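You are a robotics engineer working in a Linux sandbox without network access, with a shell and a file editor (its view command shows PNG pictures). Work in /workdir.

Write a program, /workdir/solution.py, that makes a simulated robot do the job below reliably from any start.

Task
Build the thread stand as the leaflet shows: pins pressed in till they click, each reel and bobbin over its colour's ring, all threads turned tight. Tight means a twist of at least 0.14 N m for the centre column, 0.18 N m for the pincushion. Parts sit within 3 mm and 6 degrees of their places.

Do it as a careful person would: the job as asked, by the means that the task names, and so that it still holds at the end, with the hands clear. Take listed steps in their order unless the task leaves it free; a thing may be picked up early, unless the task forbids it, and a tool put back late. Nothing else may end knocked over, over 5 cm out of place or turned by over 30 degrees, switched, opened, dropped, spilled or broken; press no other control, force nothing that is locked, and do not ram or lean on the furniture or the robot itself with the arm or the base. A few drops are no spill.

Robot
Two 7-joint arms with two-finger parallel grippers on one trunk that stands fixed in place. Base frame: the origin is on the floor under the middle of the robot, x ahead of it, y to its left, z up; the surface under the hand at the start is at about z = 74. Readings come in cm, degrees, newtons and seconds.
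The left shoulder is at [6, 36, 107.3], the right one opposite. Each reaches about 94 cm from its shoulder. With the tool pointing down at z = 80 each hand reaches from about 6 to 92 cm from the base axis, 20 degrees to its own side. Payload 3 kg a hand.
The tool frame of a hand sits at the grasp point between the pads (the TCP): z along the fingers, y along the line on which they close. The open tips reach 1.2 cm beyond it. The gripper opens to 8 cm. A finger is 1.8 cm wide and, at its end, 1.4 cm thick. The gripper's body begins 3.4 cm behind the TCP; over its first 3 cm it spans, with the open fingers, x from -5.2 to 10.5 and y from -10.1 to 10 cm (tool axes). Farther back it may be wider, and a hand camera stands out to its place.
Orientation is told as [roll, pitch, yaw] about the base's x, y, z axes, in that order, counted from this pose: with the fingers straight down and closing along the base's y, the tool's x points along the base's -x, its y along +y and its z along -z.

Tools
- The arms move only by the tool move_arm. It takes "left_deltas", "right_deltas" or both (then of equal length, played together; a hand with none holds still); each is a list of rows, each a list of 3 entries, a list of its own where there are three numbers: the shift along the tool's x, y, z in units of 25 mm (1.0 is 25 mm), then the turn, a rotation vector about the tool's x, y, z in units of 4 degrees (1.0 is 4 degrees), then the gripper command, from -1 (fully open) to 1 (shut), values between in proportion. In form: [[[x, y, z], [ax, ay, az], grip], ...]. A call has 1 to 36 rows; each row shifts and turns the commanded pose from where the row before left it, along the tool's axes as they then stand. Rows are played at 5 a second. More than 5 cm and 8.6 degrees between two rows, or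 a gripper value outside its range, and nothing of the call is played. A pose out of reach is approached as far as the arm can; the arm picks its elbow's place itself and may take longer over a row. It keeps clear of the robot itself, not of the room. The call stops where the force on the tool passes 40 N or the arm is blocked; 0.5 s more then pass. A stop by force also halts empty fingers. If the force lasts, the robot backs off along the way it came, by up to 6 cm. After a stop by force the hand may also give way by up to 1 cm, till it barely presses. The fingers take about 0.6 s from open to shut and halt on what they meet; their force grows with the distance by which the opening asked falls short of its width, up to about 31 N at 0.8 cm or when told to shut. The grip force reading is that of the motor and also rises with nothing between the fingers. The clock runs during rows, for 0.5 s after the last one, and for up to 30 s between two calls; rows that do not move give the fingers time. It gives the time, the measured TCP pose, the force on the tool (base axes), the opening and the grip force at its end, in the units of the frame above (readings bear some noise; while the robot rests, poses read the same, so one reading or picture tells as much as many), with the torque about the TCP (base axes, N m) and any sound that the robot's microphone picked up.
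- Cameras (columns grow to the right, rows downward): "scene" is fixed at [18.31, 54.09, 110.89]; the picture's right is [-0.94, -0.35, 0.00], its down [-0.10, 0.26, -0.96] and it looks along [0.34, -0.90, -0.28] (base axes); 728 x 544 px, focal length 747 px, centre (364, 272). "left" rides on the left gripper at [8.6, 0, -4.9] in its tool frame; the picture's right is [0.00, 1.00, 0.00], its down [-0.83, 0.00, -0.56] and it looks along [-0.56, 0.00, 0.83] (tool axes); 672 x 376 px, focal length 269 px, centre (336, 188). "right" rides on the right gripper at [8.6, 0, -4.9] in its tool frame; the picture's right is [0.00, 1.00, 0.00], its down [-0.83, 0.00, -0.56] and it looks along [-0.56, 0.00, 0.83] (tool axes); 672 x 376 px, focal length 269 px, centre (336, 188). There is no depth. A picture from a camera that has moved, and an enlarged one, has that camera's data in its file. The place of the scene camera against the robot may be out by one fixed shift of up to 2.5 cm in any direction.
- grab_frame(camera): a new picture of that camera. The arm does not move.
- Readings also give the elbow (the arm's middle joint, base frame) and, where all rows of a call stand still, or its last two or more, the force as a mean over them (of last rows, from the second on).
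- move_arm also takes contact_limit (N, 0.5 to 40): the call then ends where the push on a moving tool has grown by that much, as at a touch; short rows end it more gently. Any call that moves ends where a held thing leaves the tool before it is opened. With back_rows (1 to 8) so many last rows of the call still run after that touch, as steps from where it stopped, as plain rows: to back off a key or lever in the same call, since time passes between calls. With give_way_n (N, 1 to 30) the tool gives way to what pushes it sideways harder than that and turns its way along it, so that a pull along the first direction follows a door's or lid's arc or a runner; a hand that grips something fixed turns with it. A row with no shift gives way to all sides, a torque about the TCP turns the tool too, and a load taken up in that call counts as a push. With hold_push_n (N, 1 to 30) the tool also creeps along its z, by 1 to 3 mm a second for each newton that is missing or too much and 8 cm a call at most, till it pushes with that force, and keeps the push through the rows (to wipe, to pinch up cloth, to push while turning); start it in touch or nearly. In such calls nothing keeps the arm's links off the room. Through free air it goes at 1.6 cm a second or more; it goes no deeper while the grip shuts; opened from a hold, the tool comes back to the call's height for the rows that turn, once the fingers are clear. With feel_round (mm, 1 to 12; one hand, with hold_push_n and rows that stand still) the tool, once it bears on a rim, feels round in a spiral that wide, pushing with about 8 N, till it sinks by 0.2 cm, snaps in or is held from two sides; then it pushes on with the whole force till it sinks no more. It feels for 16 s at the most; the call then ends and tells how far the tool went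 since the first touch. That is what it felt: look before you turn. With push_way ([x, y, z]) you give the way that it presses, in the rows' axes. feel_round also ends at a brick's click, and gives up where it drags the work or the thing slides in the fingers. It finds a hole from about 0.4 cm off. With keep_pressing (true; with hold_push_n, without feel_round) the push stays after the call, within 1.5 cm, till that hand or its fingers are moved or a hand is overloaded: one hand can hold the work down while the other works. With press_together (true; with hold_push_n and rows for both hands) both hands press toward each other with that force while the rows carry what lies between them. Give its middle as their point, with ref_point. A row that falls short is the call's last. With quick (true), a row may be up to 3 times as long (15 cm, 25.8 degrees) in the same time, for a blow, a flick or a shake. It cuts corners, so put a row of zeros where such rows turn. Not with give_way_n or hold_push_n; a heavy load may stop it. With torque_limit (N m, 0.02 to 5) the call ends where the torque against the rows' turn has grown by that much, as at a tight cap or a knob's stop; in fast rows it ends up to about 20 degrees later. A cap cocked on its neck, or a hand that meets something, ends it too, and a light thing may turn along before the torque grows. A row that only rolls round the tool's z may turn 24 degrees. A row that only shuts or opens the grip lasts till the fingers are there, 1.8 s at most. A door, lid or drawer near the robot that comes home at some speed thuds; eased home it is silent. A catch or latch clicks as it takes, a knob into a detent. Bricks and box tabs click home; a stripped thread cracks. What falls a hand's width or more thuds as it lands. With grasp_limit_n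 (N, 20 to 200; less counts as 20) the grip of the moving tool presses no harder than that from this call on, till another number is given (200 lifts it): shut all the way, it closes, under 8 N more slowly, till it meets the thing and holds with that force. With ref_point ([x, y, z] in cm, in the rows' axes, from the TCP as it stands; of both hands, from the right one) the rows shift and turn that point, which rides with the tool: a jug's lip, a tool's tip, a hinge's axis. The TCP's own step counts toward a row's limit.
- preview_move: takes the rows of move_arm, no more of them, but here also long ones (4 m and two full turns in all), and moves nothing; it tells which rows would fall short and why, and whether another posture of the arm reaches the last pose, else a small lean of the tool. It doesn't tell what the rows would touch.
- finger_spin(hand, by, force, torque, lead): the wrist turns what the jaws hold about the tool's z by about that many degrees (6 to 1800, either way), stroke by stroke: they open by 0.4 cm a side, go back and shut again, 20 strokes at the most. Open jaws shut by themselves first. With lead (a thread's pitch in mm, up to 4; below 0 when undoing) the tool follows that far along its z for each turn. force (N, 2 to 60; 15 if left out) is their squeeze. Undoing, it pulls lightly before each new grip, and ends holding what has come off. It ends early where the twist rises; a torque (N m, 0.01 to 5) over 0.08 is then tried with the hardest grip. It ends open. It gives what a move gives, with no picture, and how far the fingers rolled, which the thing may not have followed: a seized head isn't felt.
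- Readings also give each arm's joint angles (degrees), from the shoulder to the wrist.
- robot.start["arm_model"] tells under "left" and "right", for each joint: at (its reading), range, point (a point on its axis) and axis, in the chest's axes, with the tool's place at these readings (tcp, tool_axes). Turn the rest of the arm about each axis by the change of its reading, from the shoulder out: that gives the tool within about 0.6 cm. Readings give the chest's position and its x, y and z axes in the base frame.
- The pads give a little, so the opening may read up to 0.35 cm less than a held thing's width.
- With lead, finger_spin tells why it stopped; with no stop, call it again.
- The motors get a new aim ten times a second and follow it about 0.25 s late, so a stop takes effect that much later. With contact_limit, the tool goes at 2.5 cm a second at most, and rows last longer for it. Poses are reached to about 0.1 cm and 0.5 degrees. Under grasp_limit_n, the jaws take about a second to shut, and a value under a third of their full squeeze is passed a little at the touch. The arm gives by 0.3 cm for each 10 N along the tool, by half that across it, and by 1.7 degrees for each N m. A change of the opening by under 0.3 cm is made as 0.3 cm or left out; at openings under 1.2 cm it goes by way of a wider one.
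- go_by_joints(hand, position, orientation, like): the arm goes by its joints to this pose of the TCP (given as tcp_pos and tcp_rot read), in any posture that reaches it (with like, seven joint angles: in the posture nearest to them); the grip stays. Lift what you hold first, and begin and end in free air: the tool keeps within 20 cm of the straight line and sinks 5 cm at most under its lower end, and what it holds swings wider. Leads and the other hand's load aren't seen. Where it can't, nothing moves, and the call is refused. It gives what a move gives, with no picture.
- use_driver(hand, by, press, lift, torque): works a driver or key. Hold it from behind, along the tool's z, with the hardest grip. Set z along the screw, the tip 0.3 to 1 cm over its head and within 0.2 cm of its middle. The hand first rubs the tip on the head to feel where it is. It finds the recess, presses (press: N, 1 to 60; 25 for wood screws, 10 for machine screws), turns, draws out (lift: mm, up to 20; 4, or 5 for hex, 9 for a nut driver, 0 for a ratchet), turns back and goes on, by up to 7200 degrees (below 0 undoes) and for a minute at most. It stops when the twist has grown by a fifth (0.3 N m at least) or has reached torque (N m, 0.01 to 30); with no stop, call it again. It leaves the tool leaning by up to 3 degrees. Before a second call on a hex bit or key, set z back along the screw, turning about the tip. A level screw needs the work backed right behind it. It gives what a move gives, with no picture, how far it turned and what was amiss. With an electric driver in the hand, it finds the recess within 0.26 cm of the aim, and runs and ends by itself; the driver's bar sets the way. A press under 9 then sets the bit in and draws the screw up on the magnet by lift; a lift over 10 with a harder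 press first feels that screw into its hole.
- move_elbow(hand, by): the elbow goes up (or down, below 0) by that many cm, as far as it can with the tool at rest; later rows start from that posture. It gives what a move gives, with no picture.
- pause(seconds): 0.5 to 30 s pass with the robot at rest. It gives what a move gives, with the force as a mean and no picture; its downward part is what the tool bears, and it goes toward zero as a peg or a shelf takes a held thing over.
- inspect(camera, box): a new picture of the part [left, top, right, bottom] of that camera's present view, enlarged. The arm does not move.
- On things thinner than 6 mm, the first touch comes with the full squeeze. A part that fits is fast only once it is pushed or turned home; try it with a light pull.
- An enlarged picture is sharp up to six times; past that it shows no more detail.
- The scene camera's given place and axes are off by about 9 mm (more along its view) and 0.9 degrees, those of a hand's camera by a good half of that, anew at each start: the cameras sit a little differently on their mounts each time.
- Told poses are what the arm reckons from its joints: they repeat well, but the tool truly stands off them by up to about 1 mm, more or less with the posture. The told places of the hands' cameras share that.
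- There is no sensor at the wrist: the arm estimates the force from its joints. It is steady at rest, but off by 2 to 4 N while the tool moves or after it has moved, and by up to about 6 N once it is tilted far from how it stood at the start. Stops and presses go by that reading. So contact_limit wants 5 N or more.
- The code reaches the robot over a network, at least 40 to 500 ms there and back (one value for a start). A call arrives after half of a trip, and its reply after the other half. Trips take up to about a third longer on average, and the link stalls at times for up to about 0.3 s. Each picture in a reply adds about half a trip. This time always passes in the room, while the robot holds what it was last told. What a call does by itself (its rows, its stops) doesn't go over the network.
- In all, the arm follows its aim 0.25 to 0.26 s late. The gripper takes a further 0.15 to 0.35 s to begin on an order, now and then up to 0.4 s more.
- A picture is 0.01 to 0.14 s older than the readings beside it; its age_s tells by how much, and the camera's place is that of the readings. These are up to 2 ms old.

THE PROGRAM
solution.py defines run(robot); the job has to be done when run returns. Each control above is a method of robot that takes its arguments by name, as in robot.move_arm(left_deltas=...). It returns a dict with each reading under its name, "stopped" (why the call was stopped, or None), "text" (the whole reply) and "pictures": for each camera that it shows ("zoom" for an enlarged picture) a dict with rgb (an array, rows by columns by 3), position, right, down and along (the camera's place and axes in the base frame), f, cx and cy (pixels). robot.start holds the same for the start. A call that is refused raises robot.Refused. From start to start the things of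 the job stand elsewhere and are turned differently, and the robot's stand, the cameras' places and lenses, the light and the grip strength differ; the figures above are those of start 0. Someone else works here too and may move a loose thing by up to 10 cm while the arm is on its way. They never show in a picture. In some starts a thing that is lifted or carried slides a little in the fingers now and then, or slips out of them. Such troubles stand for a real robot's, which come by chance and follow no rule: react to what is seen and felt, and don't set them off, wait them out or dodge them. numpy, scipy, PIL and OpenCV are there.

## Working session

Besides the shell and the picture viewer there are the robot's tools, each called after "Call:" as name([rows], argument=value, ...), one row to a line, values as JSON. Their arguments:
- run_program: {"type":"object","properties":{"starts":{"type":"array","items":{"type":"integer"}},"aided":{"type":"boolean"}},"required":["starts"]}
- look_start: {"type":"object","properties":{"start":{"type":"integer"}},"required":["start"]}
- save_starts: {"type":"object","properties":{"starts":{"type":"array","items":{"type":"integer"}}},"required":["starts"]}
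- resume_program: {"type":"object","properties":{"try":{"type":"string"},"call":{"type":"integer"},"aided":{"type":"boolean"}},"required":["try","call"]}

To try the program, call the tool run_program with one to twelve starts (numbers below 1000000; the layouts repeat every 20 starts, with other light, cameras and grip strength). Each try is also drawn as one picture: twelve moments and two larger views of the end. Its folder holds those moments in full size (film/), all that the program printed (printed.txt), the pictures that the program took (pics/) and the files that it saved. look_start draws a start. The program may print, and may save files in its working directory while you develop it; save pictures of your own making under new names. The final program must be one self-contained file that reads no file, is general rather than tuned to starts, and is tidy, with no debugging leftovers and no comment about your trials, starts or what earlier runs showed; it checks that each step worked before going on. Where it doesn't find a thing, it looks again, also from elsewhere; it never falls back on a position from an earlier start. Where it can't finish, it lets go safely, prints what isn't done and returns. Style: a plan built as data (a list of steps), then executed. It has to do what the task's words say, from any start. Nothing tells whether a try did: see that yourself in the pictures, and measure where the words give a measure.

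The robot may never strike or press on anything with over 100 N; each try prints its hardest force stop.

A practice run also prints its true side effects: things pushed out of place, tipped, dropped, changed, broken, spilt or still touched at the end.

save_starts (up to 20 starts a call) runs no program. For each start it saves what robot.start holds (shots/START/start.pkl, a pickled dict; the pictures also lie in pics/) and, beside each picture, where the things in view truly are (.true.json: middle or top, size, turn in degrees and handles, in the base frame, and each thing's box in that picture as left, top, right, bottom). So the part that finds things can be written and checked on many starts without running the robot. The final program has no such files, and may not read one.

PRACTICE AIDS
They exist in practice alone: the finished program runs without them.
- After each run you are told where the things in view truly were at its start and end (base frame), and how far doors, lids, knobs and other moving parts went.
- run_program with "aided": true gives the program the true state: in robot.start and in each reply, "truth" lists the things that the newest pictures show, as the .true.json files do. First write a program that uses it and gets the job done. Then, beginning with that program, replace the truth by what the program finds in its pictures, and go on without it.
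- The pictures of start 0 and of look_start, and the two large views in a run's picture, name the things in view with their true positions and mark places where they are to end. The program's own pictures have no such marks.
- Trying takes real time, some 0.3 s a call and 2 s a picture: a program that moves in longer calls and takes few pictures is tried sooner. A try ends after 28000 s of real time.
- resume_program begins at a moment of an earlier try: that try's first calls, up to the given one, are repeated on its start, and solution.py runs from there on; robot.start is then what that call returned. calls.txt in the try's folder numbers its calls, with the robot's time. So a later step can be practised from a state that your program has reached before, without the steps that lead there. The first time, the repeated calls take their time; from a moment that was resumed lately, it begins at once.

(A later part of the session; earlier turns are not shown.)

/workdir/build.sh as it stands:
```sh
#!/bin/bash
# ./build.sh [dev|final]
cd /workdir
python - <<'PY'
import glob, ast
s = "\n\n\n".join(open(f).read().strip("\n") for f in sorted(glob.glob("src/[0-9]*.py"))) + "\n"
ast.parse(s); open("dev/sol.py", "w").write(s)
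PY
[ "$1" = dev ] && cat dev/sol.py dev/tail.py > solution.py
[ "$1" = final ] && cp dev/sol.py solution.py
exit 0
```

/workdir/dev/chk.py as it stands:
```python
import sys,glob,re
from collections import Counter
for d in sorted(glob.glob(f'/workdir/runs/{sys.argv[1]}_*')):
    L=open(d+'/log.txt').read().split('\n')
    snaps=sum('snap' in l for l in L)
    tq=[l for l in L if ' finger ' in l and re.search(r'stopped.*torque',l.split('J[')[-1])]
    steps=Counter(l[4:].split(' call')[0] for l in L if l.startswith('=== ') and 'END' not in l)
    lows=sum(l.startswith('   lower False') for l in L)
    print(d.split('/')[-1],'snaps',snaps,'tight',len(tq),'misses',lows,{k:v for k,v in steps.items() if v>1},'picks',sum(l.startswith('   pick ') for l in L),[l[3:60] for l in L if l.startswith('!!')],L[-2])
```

```bash
cd /workdir && cut -c1-170 runs/049_start124/log.txt | sed -n '1,135p'
```

```text
    1 t2 r move_a6  [40.01 -33.64 106.02] [0.0 0.0 0.0] F[0 0 -2] w8.00 J[-0 -37 4 155 3 62 2] 
    2 t4 l move_a3  [48.38 3.65 106.00] [0.0 0.0 0.0] F[-0 -0 -1] w8.00 J[29 -2 9 122 0 59 37] 
    3 t10 l move_a28  [44.03 59.38 120.03] [0.0 0.0 0.0] F[-2 -0 0] w8.00 J[1 -24 -27 121 -10 80 -22] 
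    4 t13 r move_a8  [40.98 -36.05 107.05] [-0.2 -0.1 0.2] F[1 1 -1] w0.00 J[-2 -36 2 153 1 63 -1] 
    5 picture find_fittings/survey
    6 t18 r move_a18  [40.96 -4.05 107.05] [0.1 0.1 0.1] F[0 -1 -1] w0.00 J[12 -14 29 132 8 60 36] 
    7 picture find_fittings/survey
   seek base True [61.50 -21.15 74.00] ax[0.00 0.00 1.00] [0.55 0.52 2.00] (6s)
   seek rack True [64.76 2.41 74.00] ax[0.00 0.00 1.00] [0.45 0.98 2.00] 
   seek leaflet True [83.48 -19.55 74.00] ax[0.00 0.00 1.00] [0.37 1.00 0.83] 
    8 t30 r move_a16  [56.79 7.41 92.32] [-0.1 30.0 0.0] F[-1 0 -1] w0.00 J[19 50 26 68 -0 89 40] 
    9 picture look_at/closer_looks
   10 t35 r move_a15  [56.65 -15.55 92.35] [-0.1 30.0 0.0] F[-2 -1 -2] w0.00 J[-2 28 23 102 -0 80 22] 
   11 picture look_at/closer_looks
   12 t40 r move_a15  [56.60 -38.61 92.36] [-0.1 30.0 0.0] F[0 1 -2] w0.00 J[-15 22 14 110 -6 79 2] 
   13 picture look_at/closer_looks
   14 t45 r move_a12  [68.79 -38.62 95.34] [0.0 15.1 -0.1] F[-2 -2 -2] w0.00 J[-13 30 13 92 -7 74 2] 
   15 picture look_at/closer_looks
   16 t50 r move_a15  [68.85 -15.58 95.33] [0.1 15.1 -0.1] F[-1 -0 -1] w0.00 J[2 37 19 83 -6 76 22] 
   17 picture look_at/closer_looks
   18 t55 r move_a15  [65.20 7.36 94.52] [-0.1 5.2 -0.2] F[-1 -2 -1] w0.00 J[22 45 20 71 -11 70 41] 
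   19 picture look_at/closer_looks
   20 t60 r move_a17  [59.59 -17.98 86.45] [0.2 -4.9 -60.0] F[-0 1 1] w0.00 J[15 21 4 125 -11 34 88] 
   21 picture look_at/looks_round
   22 t65 r move_a17  [59.65 -21.64 93.58] [0.2 15.1 14.8] F[-2 0 -1] w0.00 J[-2 20 18 112 -6 65 4] 
   23 picture look_at/looks_round
   24 t71 r move_a17  [61.47 -24.78 86.43] [0.1 -5.1 90.0] F[-2 0 1] w0.00 J[-21 24 31 124 -13 34 -72] 
   25 picture look_at/looks_round
   calibrate_camera right [-0.57 -0.13 0.98 -0.02 -0.12 -0.08] [0.96 1.00 1.04] base [61.94 -21.84 74.01] -91.3 (16s)
   refit leaflet True [83.78 -20.01 74.00] ax[0.00 0.00 1.00] [0.62 0.99 1.93] 
   refit rack True [64.48 1.02 74.00] ax[0.00 0.00 1.00] [0.72 0.97 6.24] 
   seek centre column True [46.50 -6.06 75.58] ax[0.99 -0.11 0.00] [0.64 0.97 5.38] (90s)
   seek button dish True [71.57 -44.67 74.00] ax[0.00 0.00 1.00] [0.77 0.99 4.77] (6s)
   seek pincushion True [58.64 -36.19 74.00] ax[0.00 0.00 1.00] [0.80 0.94 7.45] (4s)
   seek green reel True [75.05 -12.06 74.00] ax[0.00 0.00 1.00] [0.81 0.88 6.30] (3s)
   seek blue reel True [50.95 -12.52 74.00] ax[0.00 0.00 1.00] [0.87 0.90 6.44] (5s)
   seek yellow reel True [51.61 3.80 74.00] ax[0.00 0.00 1.00] [0.84 0.98 4.00] (3s)
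   seek red reel True [76.88 -17.70 74.00] ax[0.00 0.00 1.00] [0.85 0.95 6.85] (3s)
   seek thimble True [51.16 -33.03 74.00] ax[0.00 0.00 1.00] [0.87 0.93 5.00] 
   seek green bobbin True [49.33 -20.50 74.00] ax[0.00 0.00 1.00] [0.85 0.94 7.00] (4s)
   seek blue bobbin True [50.96 -41.69 74.00] ax[0.00 0.00 1.00] [0.84 0.93 5.00] (3s)
   seek yellow bobbin True [44.70 -20.98 74.00] ax[0.00 0.00 1.00] [0.80 0.92 5.96] 
   seek red bobbin True [60.11 -47.09 74.00] ax[0.00 0.00 1.00] [0.82 0.99 5.32] 
   26 t108 r move_a25  [43.84 -59.39 119.98] [-0.1 -0.3 0.1] F[0 -1 -1] w0.00 J[-48 -22 14 122 5 79 -36] 
   27 t116 l move_a36  [63.83 -18.78 86.43] [-0.1 -4.9 -121.0] F[-1 -0 0] w8.00 J[39 63 6 50 -1 66 -79] 
   28 t117 l move_a3  [63.84 -18.77 86.45] [-0.1 -4.9 -121.0] F[-1 -0 0] w8.00 J[39 63 6 50 -1 66 -79] 
   29 picture look_at/looks_round
   30 t123 l move_a17  [58.39 -18.32 93.02] [0.1 5.2 -45.9] F[-1 0 -1] w8.00 J[51 52 -9 60 7 74 -3] 
   31 picture look_at/looks_round
   32 t128 l move_a17  [58.74 -23.67 86.44] [-0.2 -5.0 28.8] F[-0 -1 1] w8.00 J[60 64 -20 51 14 66 74] 
   33 picture look_at/looks_round
   calibrate_camera left [0.17 0.33 -0.16 0.12 0.67 -0.04] [0.91 1.00 1.13] base [61.89 -21.86 74.01] -91.1 (14s)
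=== centre column call 33 wall 231
   next_move blue reel right cost 1.7 yaw 80 tilt 0 roll 0 RELAY [49.09 -26.60 74.00] ax[0.00 0.00 1.00] (13s)
   34 t156 l move_a36  [44.09 59.38 119.99] [0.0 -0.1 -0.2] F[-2 -1 -1] w8.00 J[21 -30 -42 121 -20 83 -14] 
   35 t158 l move_a5  [44.05 59.38 120.04] [0.1 0.0 -0.1] F[-3 -0 -0] w8.00 J[21 -30 -42 121 -20 83 -14] 
   36 t160 l move_e {'by': 30} [44.06 59.31 120.03] [0.0 0.0 -0.1] F[-0 -0 1] w8.00 J[1 -24 -27 121 -11 80 -22] left hand out of reach, approached as far as the arm can: 
   37 t167 r move_a28  [50.90 -12.55 81.86] [0.1 -0.2 80.0] F[-1 -0 -1] w4.38 J[-10 25 34 134 -30 28 -32] 
   38 picture pick/new
   refit blue reel True [50.97 -12.53 74.00] ax[0.00 -0.00 1.00] [0.85 0.92 1.00] 
   track_stand True [61.96 -21.85 74.01] -91.4 [0.55 0.40] [0.60 0.64] [0.67 0.61] 
   39 t170 r move_a3  [50.90 -12.55 81.85] [0.1 -0.2 80.0] F[-1 -0 -1] w4.38 J[-10 25 34 134 -30 28 -32] 
   40 t173 r move_a9 {'contact_limit': 10} [50.89 -12.55 78.03] [0.1 -0.2 80.0] F[-0 -0 -1] w4.38 J[-5 30 28 133 -35 24 -28] 
   41 t175 r move_a5  [50.91 -12.53 77.83] [0.1 -0.2 80.0] F[-1 0 0] w4.38 J[-5 31 28 132 -35 24 -28] 
   42 t177 r move_a3  [50.91 -12.53 77.83] [0.1 -0.2 80.0] F[-1 0 0] w3.06 J[-5 30 28 132 -35 24 -28] 
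   pick blue reel held [0.00 0.00 3.83] ax[-0.00 0.00 -1.00] (15s)
   43 t181 r move_a15  [48.98 -26.64 80.17] [0.1 -0.2 80.0] F[-0 1 -0] w3.06 J[-24 19 30 147 -30 19 -46] 
   44 picture line_up/engage
   measure_load [-0.03 0.01 3.83] ax[-0.00 0.00 -1.00] [0.81 1.00 0.85] 
   45 t185 r move_a7  [48.97 -26.66 78.27] [0.1 -0.2 80.0] F[-1 -1 1] w3.06 J[-20 22 26 145 -34 17 -43] 
   46 t187 r move_a5  [49.12 -26.65 78.21] [0.1 -0.2 80.0] F[1 0 0] w3.06 J[-20 23 26 145 -34 17 -43] 
   47 t189 r move_a5 {'contact_limit': 7} [49.10 -26.65 77.82] [0.1 -0.2 80.0] F[-1 -0 1] w3.06 J[-20 23 25 145 -35 17 -42] stopped in row 4 (right hand): touch
   lower True above -0.01 lead 0.00 gap -0.10 foot [-0.00 -0.00] load [-0.03 0.01 3.83] 
   48 t191 r move_a3  [49.10 -26.66 77.82] [0.1 -0.2 80.0] F[-1 -0 0] w4.36 J[-20 23 25 145 -35 17 -42] 
=== centre column call 48 wall 268
   next_move centre column right cost 2.8 yaw -6 tilt -0 roll 0 RELAY [48.51 -16.99 75.58] ax[-0.17 0.98 0.00] (16s)
   49 t212 r move_a22  [52.23 -6.70 80.21] [0.0 0.2 -6.5] F[0 0 2] w4.36 J[16 28 15 126 -16 27 50] 
   50 picture pick/new
   refit centre column True [46.50 -6.05 75.58] ax[0.99 -0.11 0.00] [0.72 1.00 1.00] 
   track_stand True [61.90 -21.81 74.01] -91.4 [0.33 0.24] [0.44 0.38] [0.65 1.00] [0.38 0.38] [0.44 0.43] 
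   51 t215 r move_a3  [52.23 -6.70 80.21] [0.0 0.2 -6.5] F[0 -0 2] w4.36 J[16 28 15 126 -16 27 50] 
   52 t218 r move_a9 {'contact_limit': 10} [52.25 -6.72 76.35] [0.0 0.2 -6.5] F[-0 -0 1] w4.36 J[18 33 13 125 -18 23 51] 
   53 t220 r move_a3  [52.24 -6.73 76.33] [0.0 0.2 -6.5] F[0 -0 1] w2.28 J[18 34 13 125 -18 23 51] 
   pick centre column held [5.78 0.00 0.77] ax[-1.00 -0.00 -0.00] (10s)
   54 t226 r move_a23  [47.50 -11.30 78.68] [0.1 -0.1 100.1] F[-0 1 0] w2.28 J[-9 28 34 137 -40 24 -41] 
   55 t230 r move_a14 {'contact_limit': 7} [47.54 -11.30 76.54] [0.1 -0.1 100.1] F[0 1 0] w2.28 J[-6 32 30 136 -43 22 -38] 
   56 t232 r move_a3  [47.55 -11.30 76.55] [0.1 -0.1 100.1] F[0 1 1] w4.38 J[-6 32 30 136 -43 22 -38] 
=== centre column call 56 wall 300
   next_move centre column right cost 3.5 yaw 100 tilt 45 roll 0 RELAY [47.63 -11.97 74.00] ax[0.00 0.00 1.00] 
   57 t238 r move_a15  [47.55 -11.26 80.34] [0.0 45.0 100.2] F[-1 -1 -2] w4.38 J[19 34 25 119 -53 72 -20] 
   58 picture pick/new
   refit centre column True [48.46 -16.98 75.58] ax[-0.18 0.98 0.00] [0.84 1.00 0.76] 
   track_stand True [61.97 -21.81 74.01] -91.4 [0.52 0.38] [0.89 1.00] [0.75 1.00] 
   59 t241 r move_a3  [47.44 -11.32 80.26] [0.0 45.0 100.2] F[1 -2 -4] w4.38 J[19 34 25 120 -53 72 -20] 
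   60 t244 r move_a9 {'contact_limit': 10} [47.47 -11.28 76.43] [0.0 45.0 100.2] F[1 -1 0] w4.38 J[20 39 23 117 -56 70 -17] 
   61 t246 r move_a5  [47.44 -11.31 76.23] [0.0 45.0 100.2] F[-0 -0 -1] w4.38 J[20 39 23 117 -56 70 -17] 
   62 t248 r move_a3  [47.43 -11.30 76.24] [0.0 45.0 100.2] F[-0 -0 -1] w2.32 J[20 39 23 117 -56 70 -17] 
   pick centre column held [3.61 0.00 4.55] ax[-0.71 0.00 -0.71] (5s)
   63 t256 r move_a28  [47.48 -12.70 82.10] [0.1 -45.2 79.9] F[-0 -2 1] w2.32 J[-52 52 62 152 -2 -8 -83] 
   64 t259 r move_e {'by': 30} [47.53 -12.66 82.13] [0.0 -45.1 79.9] F[-2 1 1] w2.32 J[-17 22 40 141 95 25 -153] right hand out of reach, approached as far as the arm can
   65 picture line_up/engage
   measure_load [3.66 0.00 4.51] ax[-0.71 0.00 -0.71] [0.48 1.00 0.46] 
   66 t263 r move_a7  [47.52 -12.53 80.17] [0.1 -45.1 79.9] F[-1 0 1] w2.32 J[-16 26 39 140 98 24 -157] 
   67 t265 r move_a5 {'contact_limit': 7} [47.55 -12.51 79.80] [0.1 -45.1 79.9] F[-1 -1 2] w2.32 J[-16 27 38 139 98 23 -158] stopped in row 4 (right hand): touch
   lower True above 0.03 lead 0.00 gap -0.10 foot [0.07 -0.01] load [3.66 0.00 4.51] 
   68 t267 r move_a3  [47.55 -12.51 79.80] [0.1 -45.1 79.9] F[-1 -1 2] w4.40 J[-16 27 38 139 98 23 -158] 
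=== centre column call 68 wall 320
   next_move centre column right cost 1.5 yaw 0 tilt 0 roll 0 direct 
   69 t275 r move_a30  [47.62 -12.02 86.07] [0.3 0.3 0.1] F[-0 -1 0] w4.40 J[1 12 27 141 -11 29 38] 
   70 picture pick/new
   refit centre column True [47.63 -11.87 74.00] ax[0.00 0.00 1.00] [0.66 1.00 1.00] 
   track_stand True [61.93 -21.82 74.01] -91.4 [0.96 0.85] [0.61 1.00] [0.73 0.66] [0.69 0.66] 
   71 t278 r move_a3  [47.60 -11.92 85.96] [0.3 0.3 0.1] F[-0 0 2] w4.40 J[1 12 27 141 -11 28 38] 
   72 t281 r move_a9 {'contact_limit': 10} [47.61 -11.90 82.19] [0.3 0.3 0.1] F[0 -1 1] w4.40 J[2 19 25 140 -19 24 43] 
   73 t283 r move_a3  [47.61 -11.90 82.19] [0.3 0.3 0.1] F[0 -1 1] w3.08 J[2 19 25 140 -19 24 43] 
   pick centre column held [-0.06 0.00 8.19] ax[0.01 0.01 -1.00] (5s)
   74 t288 r move_a18  [61.88 -21.99 88.16] [0.4 0.4 -1.1] F[-1 -1 -2] w3.08 J[-8 22 22 121 -12 39 23] 
   75 picture line_up/engage
   measure_load [-0.07 -0.01 8.19] ax[0.01 0.01 -1.00] [0.68 1.00 0.77] 
   track_stand True [61.94 -21.85 74.01] -91.4 [0.97 0.95] [0.88 1.00] [0.73 0.69] 
   76 t292 r move_a7  [61.88 -21.91 86.22] [0.4 0.4 -1.1] F[-0 -1 -1] w3.08 J[-7 24 21 121 -14 37 24] 
   77 t295 r move_a12 {'contact_limit': 7} [61.91 -21.87 84.89] [0.2 0.3 -1.1] F[0 0 2] w3.08 J[-8 26 22 121 -16 36 26] stopped in row 10 (right hand): touch
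   lower True above 0.49 lead 1.40 gap 0.00 foot [-0.00 -0.00] load [-0.07 -0.01 8.19] 
   78 t348 r finger {'by': 720.0, 'force': 20, 'torque': 0.25, 'lead': 1.25} [61.93 -21.86 84.72] [0.7 1.0 -1.3] F[-1 -2 -1] w4.80 J[19 25 -4 121 5 35 12] fingers rolled:
   79 t401 r finger {'by': 720.0, 'force': 20, 'torque': 0.25, 'lead': 1.25} [61.83 -21.84 84.41] [1.5 1.1 -1.7] F[-1 -1 -0] w4.80 J[19 25 -5 121 6 35 11] fingers rolled:
   80 t414 r finger {'by': 720.0, 'force': 20, 'torque': 0.25, 'lead': 1.25} [61.87 -21.84 84.41] [1.0 1.4 -10.3] F[0 -1 -0] w4.80 J[20 25 -6 121 7 35 19] fingers rolled:
   81 t416 r move_a3  [61.87 -21.84 84.41] [1.0 1.4 -10.3] F[0 -1 -0] w4.40 J[20 25 -6 121 7 35 19] 
=== pin for the green ring call 81 wall 389
   next_move pin for the green ring right cost 1.9 yaw 80 tilt 0 roll 0 direct 
   82 t423 r move_a25  [64.45 -6.45 85.23] [0.2 0.1 80.1] F[-0 0 -1] w1.80 J[18 35 10 103 -8 43 -48] 
   83 picture pick/new
   refit pin for the green ring True [64.49 -6.47 74.60] ax[0.00 -0.00 1.00] [0.64 1.00 1.00] 
   track_stand True [61.88 -21.82 74.01] -91.3 [0.34 0.49] [0.23 0.36] 
   84 t426 r move_a3  [64.45 -6.45 85.23] [0.2 0.1 80.1] F[-0 0 -1] w1.80 J[18 35 10 103 -8 43 -48] 
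   85 t429 r move_a9 {'contact_limit': 10} [64.42 -6.46 81.38] [0.2 0.1 80.1] F[0 0 -1] w1.80 J[18 39 9 102 -9 40 -48] 
```

```bash
cd /workdir && ./build.sh dev && cd dev && export OMP_NUM_THREADS=1 OPENBLAS_NUM_THREADS=1; (timeout 560 python t56.py 0 > /tmp/a0 2>&1 &  timeout 560 python t56.py 1 > /tmp/a1 2>&1; wait); cat /tmp/a0 /tmp/a1 | cut -c1-420
```

```text
0 *out blue bobbin:r c6.3 t22 e5/42 [ 34. -33.] | centre column:r c6.4 t-12 e7/5 [ 36. -40.] | *relay thimble:r c2.0 t0 e18/14 [ 43. -57.] | thimble:l c12.3 t45 e30/29 [ 37. -11.] | *relay pincushion:r c4.1 t-22 e10/22 [ 32. -52.] (72s)
2 thimble:l c13.8 t32 e23/22 [ 63. -18.] (39s)
4 thimble:l c12.5 t45 e17/20 [ 51. -33.] (53s)
6 yellow bobbin:r c5.7 t32 e4/45 [82.  6.] | thimble:l c12.4 t45 e29/18 [ 50. -19.] (41s)
8 *relay thimble:r c1.6 t0 e29/33 [ 51. -55.] | thimble:l c12.3 t45 e33/24 [ 52. -15.] (42s)
10 *relay thimble:r c1.9 t0 e45/26 [ 70. -24.] | thimble:l c12.4 t45 e37/23 [44. -8.] (47s)
12 thimble:r c6.4 t45 e39/46 [ 57. -52.] (42s)
14 thimble:r c7.9 t45 e39/8 [ 54. -19.] (55s)
16 *relay thimble:r c1.5 t0 e46/27 [ 70. -48.] | thimble:l c12.7 t45 e18/25 [ 50. -10.] (48s)
18 *relay thimble:r c1.8 t-0 e43/30 [ 66. -19.] | thimble:l c12.3 t45 e30/25 [43. -5.] (36s)
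1 red reel:r c5.5 t32 e10/36 [83.  2.] | thimble:r c6.6 t45 e47/37 [ 59. -54.] (39s)
3 thimble:r c6.5 t45 e28/35 [ 71. -45.] (36s)
5 *out blue bobbin:r c3.1 t0 e46/46 [ 68. -20.] | centre column:l c9.7 t45 e21/17 [ 42. -20.] | thimble:r c7.7 t-22 e18/23 [ 43. -42.] (45s)
7 thimble:r c8.0 t32 e27/16 [ 42. -36.] (39s)
9 centre column:r c8.7 t-25 e2/22 [ 64. -16.] | (thimble place e-4) | thimble:r c11.4 t32 e30/0 [ 47. -35.] | (button dish pick e-3) (32s)
11 centre column:r c4.6 t-25 e3/22 [ 48. -23.] | (thimble place e-4) | thimble:r c8.4 t45 e18/6 [ 43. -43.] (36s)
13 *relay thimble:r c1.5 t0 e38/36 [ 58. -53.] | thimble:l c12.4 t45 e24/26 [ 53. -11.] (46s)
15 thimble:r c6.5 t45 e45/51 [ 63. -41.] (45s)
17 centre column:l c12.6 t-25 e5/40 [ 48. -39.] | thimble:l c12.3 t45 e30/25 [ 41. -28.] (39s)
19 green bobbin:r c7.8 t45 e25/21 [ 40. -34.] | yellow bobbin:r c6.2 t22 e9/40 [ 32. -22.] | red bobbin:r c3.7 t0 e3/15 [ 32. -15.] | *relay thimble:r c2.8 t0 e35/2 [ 58. -32.] | thimble:l c12.3 t45 e45/27 [ 33. -17.] | pincushion:l c7.7 t-0 e31/51 [ 35. -33.] (60s)
```

Call:
run_program(starts=[127,128,129,130,131,132])

```text
start 127: the program ran to its end; ended at 1010 s after 286 calls; force stops 0; side effects: none; picture: runs/050_start127/film.png
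truly, at the start (base frame, cm): stand base middle [66.4, -19.6, 75.8], turned 83.0 degrees; red reel middle [42.8, -9.8, 76.1], turned -110.0 degrees; red bobbin middle [42.0, -31.6, 74.6], turned -9.0 degrees; yellow reel middle [71.6, -3.5, 76.1], turned -70.0 degrees; yellow bobbin middle [50.4, -18.8, 74.6], turned 57.0 degrees; blue reel middle [78.8, 8.2, 76.1], turned -82.0 degrees; blue bobbin middle [50.8, -9.2, 74.6], turned 138.0 degrees; green reel middle [51.8, 1.3, 76.1], turned 6.0 degrees; green bobbin middle [43.7, -17.9, 74.6], turned -130.0 degrees; thimble middle [42.0, -36.2, 75.1], turned 164.0 degrees; button dish middle [54.7, -40.4, 74.9], turned 80.0 degrees; reel pin middle [59.5, 8.5, 78.4], turned 90.0 degrees; reel pin middle [59.5, 3.5, 78.4], turned 90.0 degrees; reel pin middle [59.5, -1.5, 78.4], turned 90.0 degrees; reel pin middle [59.5, -6.5, 78.4], turned 90.0 degrees; centre column middle [46.5, -26.4, 75.6], turned 2.0 degrees
truly, at the end (base frame, cm): stand base middle [66.4, -19.6, 75.8], turned 83.0 degrees; red reel middle [69.2, -26.2, 78.6], turned -107.0 degrees; red bobbin middle [69.2, -26.1, 81.3], turned -7.0 degrees; yellow reel middle [62.1, -25.3, 78.6], turned -87.0 degrees; yellow bobbin middle [62.1, -25.2, 81.3], turned 59.0 degrees; blue reel middle [63.7, -13.1, 78.6], turned 151.0 degrees; blue bobbin middle [63.7, -13.0, 81.3], turned 140.0 degrees; green reel middle [70.8, -13.9, 78.6], turned 9.0 degrees; green bobbin middle [70.9, -13.9, 81.3], turned -127.0 degrees; thimble middle [71.1, -20.2, 77.3], turned 137.0 degrees; button dish middle [66.4, -19.6, 85.6], turned 83.0 degrees; reel pin middle [69.2, -26.2, 79.0], turned 82.0 degrees; reel pin middle [62.1, -25.3, 79.0], turned 93.0 degrees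; reel pin middle [63.7, -13.0, 79.0], turned 91.0 degrees; reel pin middle [70.8, -13.9, 79.0], turned 92.0 degrees; centre column middle [66.4, -19.6, 81.3], turned -69.0 degrees
The thread stand is built.
286 === END calls 286 wall 969

start 128: the program ran to its end; ended at 1064 s after 310 calls; force stops 0; side effects: none; picture: runs/050_start128/film.png
truly, at the start (base frame, cm): stand base middle [65.2, -24.8, 75.8], turned -90.0 degrees; red reel middle [72.3, 2.6, 76.1], turned 5.0 degrees; red bobbin middle [59.4, -46.6, 74.6], turned -86.0 degrees; yellow reel middle [53.4, -26.9, 76.1], turned -112.0 degrees; yellow bobbin middle [52.9, -20.5, 74.6], turned -111.0 degrees; blue reel middle [50.3, 9.7, 76.1], turned -122.0 degrees; blue bobbin middle [45.9, -24.2, 74.6], turned 77.0 degrees; green reel middle [60.0, -3.5, 76.1], turned 15.0 degrees; green bobbin middle [46.2, -14.4, 74.6], turned 35.0 degrees; thimble middle [50.8, -55.1, 75.1], turned 147.0 degrees; button dish middle [72.0, -42.5, 74.9], turned 177.0 degrees; reel pin middle [64.5, 3.5, 78.4], turned 90.0 degrees; reel pin middle [64.5, -1.5, 78.4], turned 90.0 degrees; reel pin middle [64.5, -6.5, 78.4], turned 90.0 degrees; reel pin middle [64.5, -11.5, 78.4], turned 90.0 degrees; centre column middle [53.6, -45.9, 75.6], turned 94.0 degrees
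truly, at the end (base frame, cm): stand base middle [65.2, -24.8, 75.8], turned -90.0 degrees; red reel middle [61.7, -18.7, 78.6], turned 5.0 degrees; red bobbin middle [61.6, -18.6, 81.3], turned -87.0 degrees; yellow reel middle [68.9, -18.7, 78.6], turned -112.0 degrees; yellow bobbin middle [68.8, -18.7, 81.3], turned -60.0 degrees; blue reel middle [68.8, -31.1, 78.6], turned -132.0 degrees; blue bobbin middle [68.8, -31.1, 81.3], turned 77.0 degrees; green reel middle [61.7, -31.0, 78.6], turned 15.0 degrees; green bobbin middle [61.7, -31.1, 81.3], turned 34.0 degrees; thimble middle [60.5, -24.9, 77.3], turned 125.0 degrees; button dish middle [65.2, -24.9, 85.6], turned 176.0 degrees; reel pin middle [61.6, -18.6, 79.0], turned 91.0 degrees; reel pin middle [68.8, -31.0, 79.0], turned 92.0 degrees; reel pin middle [61.7, -31.1, 79.0], turned 120.0 degrees; centre column middle [65.2, -24.8, 81.3], turned -78.0 degrees; pincushion middle [65.2, -24.8, 87.7], turned 61.0 degrees
The thread stand is built.
310 === END calls 310 wall 1013

start 129: the program ran to its end; ended at 1124 s after 321 calls; force stops 0; side effects: none; picture: runs/050_start129/film.png
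truly, at the start (base frame, cm): stand base middle [50.3, -20.3, 75.8], turned -90.0 degrees; red reel middle [38.1, 3.4, 76.1], turned -6.0 degrees; red bobbin middle [38.3, -3.0, 74.6], turned 80.0 degrees; yellow reel middle [48.9, 8.4, 76.1], turned -106.0 degrees; yellow bobbin middle [62.3, -28.5, 74.6], turned 159.0 degrees; blue reel middle [46.7, -3.0, 76.1], turned 157.0 degrees; blue bobbin middle [38.3, -12.4, 74.6], turned 119.0 degrees; green reel middle [61.2, 4.0, 76.1], turned 99.0 degrees; green bobbin middle [43.9, -44.9, 74.6], turned -77.0 degrees; thimble middle [46.8, -35.3, 75.1], turned 140.0 degrees; button dish middle [57.2, -39.5, 74.9], turned -21.0 degrees; reel pin middle [54.5, 8.5, 78.4], turned 90.0 degrees; reel pin middle [54.5, 3.5, 78.4], turned 90.0 degrees; reel pin middle [54.5, -1.5, 78.4], turned 90.0 degrees; reel pin middle [54.5, -6.5, 78.4], turned 90.0 degrees; centre column middle [63.9, -16.0, 75.6], turned -101.0 degrees
truly, at the end (base frame, cm): stand base middle [50.3, -20.3, 75.8], turned -90.0 degrees; red reel middle [46.7, -14.1, 78.6], turned -6.0 degrees; red bobbin middle [46.7, -14.1, 81.3], turned 80.0 degrees; yellow reel middle [53.7, -14.0, 78.6], turned -106.0 degrees; yellow bobbin middle [53.8, -14.1, 81.3], turned 159.0 degrees; blue reel middle [54.0, -26.5, 78.6], turned 168.0 degrees; blue bobbin middle [54.0, -26.5, 81.3], turned 112.0 degrees; green reel middle [46.7, -26.6, 78.6], turned 98.0 degrees; green bobbin middle [46.7, -26.5, 81.3], turned -78.0 degrees; thimble middle [45.6, -20.3, 77.3], turned 11.0 degrees; button dish middle [50.3, -20.2, 85.6], turned -24.0 degrees; reel pin middle [46.7, -14.1, 79.0], turned 92.0 degrees; reel pin middle [53.8, -14.0, 79.0], turned 88.0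 degrees; reel pin middle [53.9, -26.5, 79.0], turned 92.0 degrees; reel pin middle [46.7, -26.5, 79.0], turned 89.0 degrees; centre column middle [50.3, -20.3, 81.3], turned -122.0 degrees
200 !! the fingers missed the blue bobbin
The thread stand is built.
321 === END calls 321 wall 1039

start 130: the program ran to its end; ended at 1075 s after 311 calls; force stops 0; side effects: none; picture: runs/050_start130/film.png
truly, at the start (base frame, cm): stand base middle [56.0, -21.5, 75.8], turned -90.0 degrees; red reel middle [45.5, -3.8, 76.1], turned -34.0 degrees; red bobbin middle [40.7, 12.6, 74.6], turned 10.0 degrees; yellow reel middle [42.4, -19.5, 76.1], turned 69.0 degrees; yellow bobbin middle [67.2, -15.1, 74.6], turned 165.0 degrees; blue reel middle [54.8, 6.2, 76.1], turned -95.0 degrees; blue bobbin middle [55.0, 11.6, 74.6], turned 177.0 degrees; green reel middle [66.4, -28.8, 76.1], turned -179.0 degrees; green bobbin middle [50.7, -47.0, 74.6], turned -104.0 degrees; thimble middle [70.3, -23.8, 75.1], turned 74.0 degrees; button dish middle [62.3, -40.7, 74.9], turned -52.0 degrees; reel pin middle [59.5, 8.5, 78.4], turned 90.0 degrees; reel pin middle [59.5, 3.5, 78.4], turned 90.0 degrees; reel pin middle [59.5, -1.5, 78.4], turned 90.0 degrees; reel pin middle [59.5, -6.5, 78.4], turned 90.0 degrees; centre column middle [41.2, -32.1, 75.6], turned -12.0 degrees
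truly, at the end (base frame, cm): stand base middle [56.0, -21.5, 75.8], turned -90.0 degrees; red reel middle [52.5, -15.3, 78.6], turned -35.0 degrees; red bobbin middle [52.4, -15.3, 81.3], turned 10.0 degrees; yellow reel middle [59.5, -15.3, 78.6], turned 79.0 degrees; yellow bobbin middle [59.6, -15.3, 81.3], turned 125.0 degrees; blue reel middle [59.7, -27.7, 78.6], turned -95.0 degrees; blue bobbin middle [59.7, -27.7, 81.3], turned -176.0 degrees; green reel middle [52.5, -27.7, 78.6], turned 151.0 degrees; green bobbin middle [52.4, -27.7, 81.3], turned -135.0 degrees; thimble middle [51.3, -21.5, 77.3], turned 43.0 degrees; button dish middle [56.0, -21.4, 85.6], turned -56.0 degrees; reel pin middle [52.4, -15.3, 79.0], turned 92.0 degrees; reel pin middle [59.6, -27.7, 79.0], turned 91.0 degrees; reel pin middle [52.4, -27.7, 79.0], turned 89.0 degrees; centre column middle [56.0, -21.5, 81.3], turned -50.0 degrees; pincushion middle [56.0, -21.5, 87.7], turned 111.0 degrees
The thread stand is built.
311 === END calls 311 wall 1016

start 131: the program ran to its end; ended at 1028 s after 290 calls; force stops 0; side effects: none; picture: runs/050_start131/film.png
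truly, at the start (base frame, cm): stand base middle [63.4, -35.0, 75.8], turned -113.0 degrees; red reel middle [47.7, -4.5, 76.1], turned -76.0 degrees; red bobbin middle [73.3, -54.8, 74.6], turned -4.0 degrees; yellow reel middle [39.3, 0.6, 76.1], turned -51.0 degrees; yellow bobbin middle [53.0, -2.4, 74.6], turned -139.0 degrees; blue reel middle [55.3, 4.9, 76.1], turned 152.0 degrees; blue bobbin middle [65.5, -13.6, 74.6], turned 120.0 degrees; green reel middle [50.2, -38.0, 76.1], turned 92.0 degrees; green bobbin middle [39.4, -25.7, 74.6], turned -145.0 degrees; thimble middle [43.0, -42.7, 75.1], turned -155.0 degrees; button dish middle [57.1, -57.6, 74.9], turned -175.0 degrees; reel pin middle [59.5, -1.5, 78.4], turned 90.0 degrees; reel pin middle [59.5, -6.5, 78.4], turned 90.0 degrees; reel pin middle [59.5, -11.5, 78.4], turned 90.0 degrees; reel pin middle [59.5, -16.5, 78.4], turned 90.0 degrees; centre column middle [47.9, -22.6, 75.6], turned -119.0 degrees
truly, at the end (base frame, cm): stand base middle [63.4, -35.0, 75.8], turned -113.0 degrees; red reel middle [62.5, -27.9, 78.6], turned -80.0 degrees; red bobbin middle [62.5, -27.9, 81.3], turned -10.0 degrees; yellow reel middle [69.2, -30.8, 78.6], turned -54.0 degrees; yellow bobbin middle [69.2, -30.7, 81.3], turned -142.0 degrees; blue reel middle [64.3, -42.0, 78.6], turned 119.0 degrees; blue bobbin middle [64.2, -42.0, 81.3], turned 86.0 degrees; green reel middle [57.7, -39.3, 78.6], turned 59.0 degrees; green bobbin middle [57.6, -39.3, 81.3], turned -149.0 degrees; thimble middle [59.0, -33.2, 77.3], turned -104.0 degrees; button dish middle [63.3, -34.9, 85.6], turned -179.0 degrees; reel pin middle [62.5, -27.9, 79.0], turned 87.0 degrees; reel pin middle [69.1, -30.7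, 79.0], turned 89.0 degrees; reel pin middle [64.3, -42.1, 79.0], turned 86.0 degrees; reel pin middle [57.6, -39.3, 79.0], turned 87.0 degrees; centre column middle [63.4, -35.0, 81.3], turned 132.0 degrees
The thread stand is built.
290 === END calls 290 wall 1005

start 132: the program ran to its end; ended at 1124 s after 327 calls; force stops 0; side effects: none; picture: runs/050_start132/film.png
truly, at the start (base frame, cm): stand base middle [67.0, -35.6, 75.8], turned -179.0 degrees; red reel middle [49.1, -11.7, 76.1], turned -117.0 degrees; red bobbin middle [58.4, -58.9, 74.6], turned 87.0 degrees; yellow reel middle [57.8, 0.1, 76.1], turned -77.0 degrees; yellow bobbin middle [74.5, -7.1, 74.6], turned -131.0 degrees; blue reel middle [69.4, -20.9, 76.1], turned 82.0 degrees; blue bobbin middle [52.3, -28.0, 74.6], turned 69.0 degrees; green reel middle [72.3, 5.2, 76.1], turned 66.0 degrees; green bobbin middle [53.4, -19.7, 74.6], turned 166.0 degrees; thimble middle [57.1, -51.7, 75.1], turned 167.0 degrees; button dish middle [71.9, -57.2, 74.9], turned -177.0 degrees; reel pin middle [64.5, -1.5, 78.4], turned 90.0 degrees; reel pin middle [64.5, -6.5, 78.4], turned 90.0 degrees; reel pin middle [64.5, -11.5, 78.4], turned 90.0 degrees; reel pin middle [64.5, -16.5, 78.4], turned 90.0 degrees; centre column middle [47.7, -56.7, 75.6], turned 55.0 degrees
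truly, at the end (base frame, cm): stand base middle [67.0, -35.6, 75.8], turned -179.0 degrees; red reel middle [73.2, -31.9, 78.6], turned -116.0 degrees; red bobbin middle [73.2, -31.9, 81.3], turned 94.0 degrees; yellow reel middle [73.3, -39.1, 78.6], turned -77.0 degrees; yellow bobbin middle [73.3, -39.1, 81.3], turned -130.0 degrees; blue reel middle [60.8, -39.3, 78.6], turned 147.0 degrees; blue bobbin middle [60.8, -39.3, 81.3], turned 119.0 degrees; green reel middle [60.8, -32.2, 78.6], turned 67.0 degrees; green bobbin middle [60.7, -32.1, 81.3], turned 144.0 degrees; thimble middle [66.9, -30.9, 77.3], turned -69.0 degrees; button dish middle [67.0, -35.6, 85.6], turned -159.0 degrees; reel pin middle [73.2, -31.9, 79.0], turned 95.0 degrees; reel pin middle [73.3, -39.1, 79.0], turned 28.0 degrees; reel pin middle [60.9, -39.3, 79.0], turned 89.0 degrees; reel pin middle [60.8, -32.1, 79.0], turned 93.0 degrees; centre column middle [67.0, -35.6, 81.3], turned -121.0 degrees
132 !! not in the expected place: blue reel
The thread stand is built.
327 === END calls 327 wall 1033
```

```bash
cd /workdir && python dev/chk.py 050; grep -c " go_by_ {" runs/050*/log.txt; grep -h "out of reach" runs/050*/log.txt | grep -v move_e | cut -c1-250; grep -h -B1 "MISS" runs/050*/log.txt | grep -v "^--" | cut -c1-170 | paste - - | grep -v "MISS \[[-0-9. ]* -0\.[6-9][0-9]\]" | head -40
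```

```text
050_start127 snaps 4 tight 2 misses 0 {'centre column': 2} picks 17 [] === END calls 286 wall 969
050_start128 snaps 4 tight 2 misses 1 {'centre column': 2, 'thimble': 2} picks 18 [] === END calls 310 wall 1013
050_start129 snaps 4 tight 2 misses 0 {'centre column': 3, 'blue bobbin': 2} picks 18 ['the fingers missed the blue bobbin'] === END calls 321 wall 1039
050_start130 snaps 4 tight 2 misses 0 {'centre column': 2, 'thimble': 2} picks 18 [] === END calls 311 wall 1016
050_start131 snaps 4 tight 2 misses 0 {'centre column': 2} picks 17 [] === END calls 290 wall 1005
050_start132 snaps 4 tight 2 misses 6 {'centre column': 2, 'blue reel': 2} picks 17 ['not in the expected place: blue reel'] === END calls 327 wall 1033
runs/050_start127/log.txt:0
runs/050_start128/log.txt:0
runs/050_start129/log.txt:0
runs/050_start130/log.txt:0
runs/050_start131/log.txt:0
runs/050_start132/log.txt:0
   71 t341 r move_a6  [70.80 -13.88 84.19] [0.4 -0.3 92.4] F[0 1 -1] w1.76 J[7 41 14 94 -12 46 -66] 	   MISS [-0.13 -0.04 -1.28] 0.3
   86 t372 r move_a6  [63.57 -12.95 84.38] [-0.6 0.0 72.6] F[1 2 2] w1.78 J[11 31 11 112 -10 38 -44] 	   MISS [-0.14 -0.11 -1.00] 0.3
   99 t403 r move_a6  [62.10 -25.29 84.47] [0.3 0.4 82.4] F[0 2 -0] w1.76 J[-0 25 11 122 -9 34 -66] 	   MISS [-0.08 -0.05 -1.03] 0.2
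  113 t441 r move_a6  [69.14 -26.15 84.42] [0.2 0.0 -27.3] F[1 1 -1] w1.76 J[14 33 -6 107 5 40 33] 	   MISS [-0.15 -0.03 -1.07] 0.1
  171 t614 r move_a36  [43.62 -18.08 79.27] [0.2 0.0 10.0] F[1 1 -1] w3.27 J[11 16 12 152 -13 13 25] 	   MISS [-0.07 -0.15 -0.23] 0.2
   94 t395 r move_a9 {'contact_limit': 10} [64.43 -1.58 81.55] [0.0 -0.4 100.0] F[0 -2 1] w1.78 J[15 44 17 96 -17 43 -60] 	   MISS [-0.11 -0.03 0.23] 0.4
  105 t418 r move_a6  [68.83 -18.53 84.34] [0.0 -0.1 100.5] F[0 -0 -1] w1.78 J[0 36 17 103 -15 42 -76] 	   MISS [-0.09 -0.03 -1.02] 0.1
  240 t771 r move_a26  [52.06 -15.52 78.48] [-0.2 0.0 -10.5] F[-2 1 1] w1.56 J[24 25 0 135 -1 20 35] 	   MISS [0.02 -0.18 -0.25] 0.2
  248 t790 r move_a30  [43.96 -59.15 120.14] [0.0 -0.1 0.1] F[-0 1 -0] w2.84 J[-5 -23 -22 122 -8 80 -24] 	   MISS [-0.04 0.25 0.14] 0.1
  152 t572 r move_a36  [48.82 8.45 81.57] [-0.5 0.0 20.3] F[3 -4 0] w4.42 J[63 35 -18 111 16 36 15] 	   MISS [-0.08 -0.08 -0.23] 0.6
  180 t652 r move_a29  [43.82 -44.86 79.22] [0.0 -0.4 100.0] F[2 -4 0] w3.27 J[10 14 -18 156 23 12 -130] 	   MISS [-0.26 0.07 -0.28] 0.4
   96 t396 r move_a6  [59.57 -27.75 84.31] [-0.4 -0.4 80.0] F[-1 -2 -2] w1.78 J[9 20 0 129 0 30 -72] 	   MISS [-0.11 -0.07 -1.04] 0.3
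   88 t382 r move_a6  [64.23 -42.13 84.32] [-0.2 -0.2 -53.2] F[1 0 -1] w1.78 J[7 27 -12 120 9 35 41] 	   MISS [-0.10 0.02 -1.05] 0.1
   93 t397 r move_a5  [59.37 -6.50 81.29] [0.2 -0.1 79.7] F[1 -1 -0] w1.78 J[15 34 14 113 -13 35 -42] 	   MISS [-0.06 0.12 0.23] 0.4
  104 t420 r move_a6  [69.03 -30.80 84.24] [0.3 -0.2 77.7] F[3 -0 -1] w1.78 J[-6 33 11 108 -9 40 -67] 	   MISS [-0.18 -0.06 -1.06] 0.2
  116 t447 r move_a6 {'contact_limit': 13} [62.51 -27.86 82.29] [-0.5 0.1 56.9] F[-0 -1 8] w0.48 J[-0 27 8 123 -8 31 -43] 	   MISS [0.07 -0.03 0.50] 0.1
  150 t548 r move_a35  [39.43 0.72 81.96] [0.4 0.1 0.0] F[0 0 -3] w4.44 J[31 20 15 138 -12 24 56] 	   MISS [0.13 0.18 0.16] 0.4
  174 t617 r move_a36 {'contact_limit': 7} [62.48 -27.95 80.51] [0.2 0.5 136.6] F[1 -1 1] w3.12 J[-21 33 28 121 -30 32 -108] 	   MISS [-0.05 -0.16 0.18] 0.2
   87 t378 r move_a6  [60.90 -39.25 84.34] [0.1 0.3 70.8] F[-0 0 1] w1.78 J[-15 22 11 127 -8 32 -68] 	   MISS [-0.18 -0.02 -1.00] 0.2
  102 t415 r move_a6  [73.33 -39.06 84.11] [0.4 -0.7 11.4] F[0 -0 -1] w1.78 J[-4 38 1 98 -0 43 -14] 	   MISS [-0.24 -0.05 -1.19] 0.6
  115 t449 r move_a6  [73.15 -31.82 84.01] [-0.7 -0.2 -8.6] F[1 -1 0] w1.78 J[6 38 -2 98 1 43 12] 	   MISS [-0.33 -0.03 -1.21] 0.7
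  165 t584 r move_a5  [57.78 0.14 77.93] [0.1 0.1 10.0] F[1 -1 -1] w4.42 J[31 40 4 107 -4 33 27] 	   MISS [0.04 0.08 0.25] 0.1
  242 t778 r move_a28  [74.45 -7.07 79.25] [-0.1 0.0 0.3] F[2 0 0] w3.29 J[23 56 0 74 -0 50 23] 	   MISS [-0.18 -0.06 -0.25] 0.3
```

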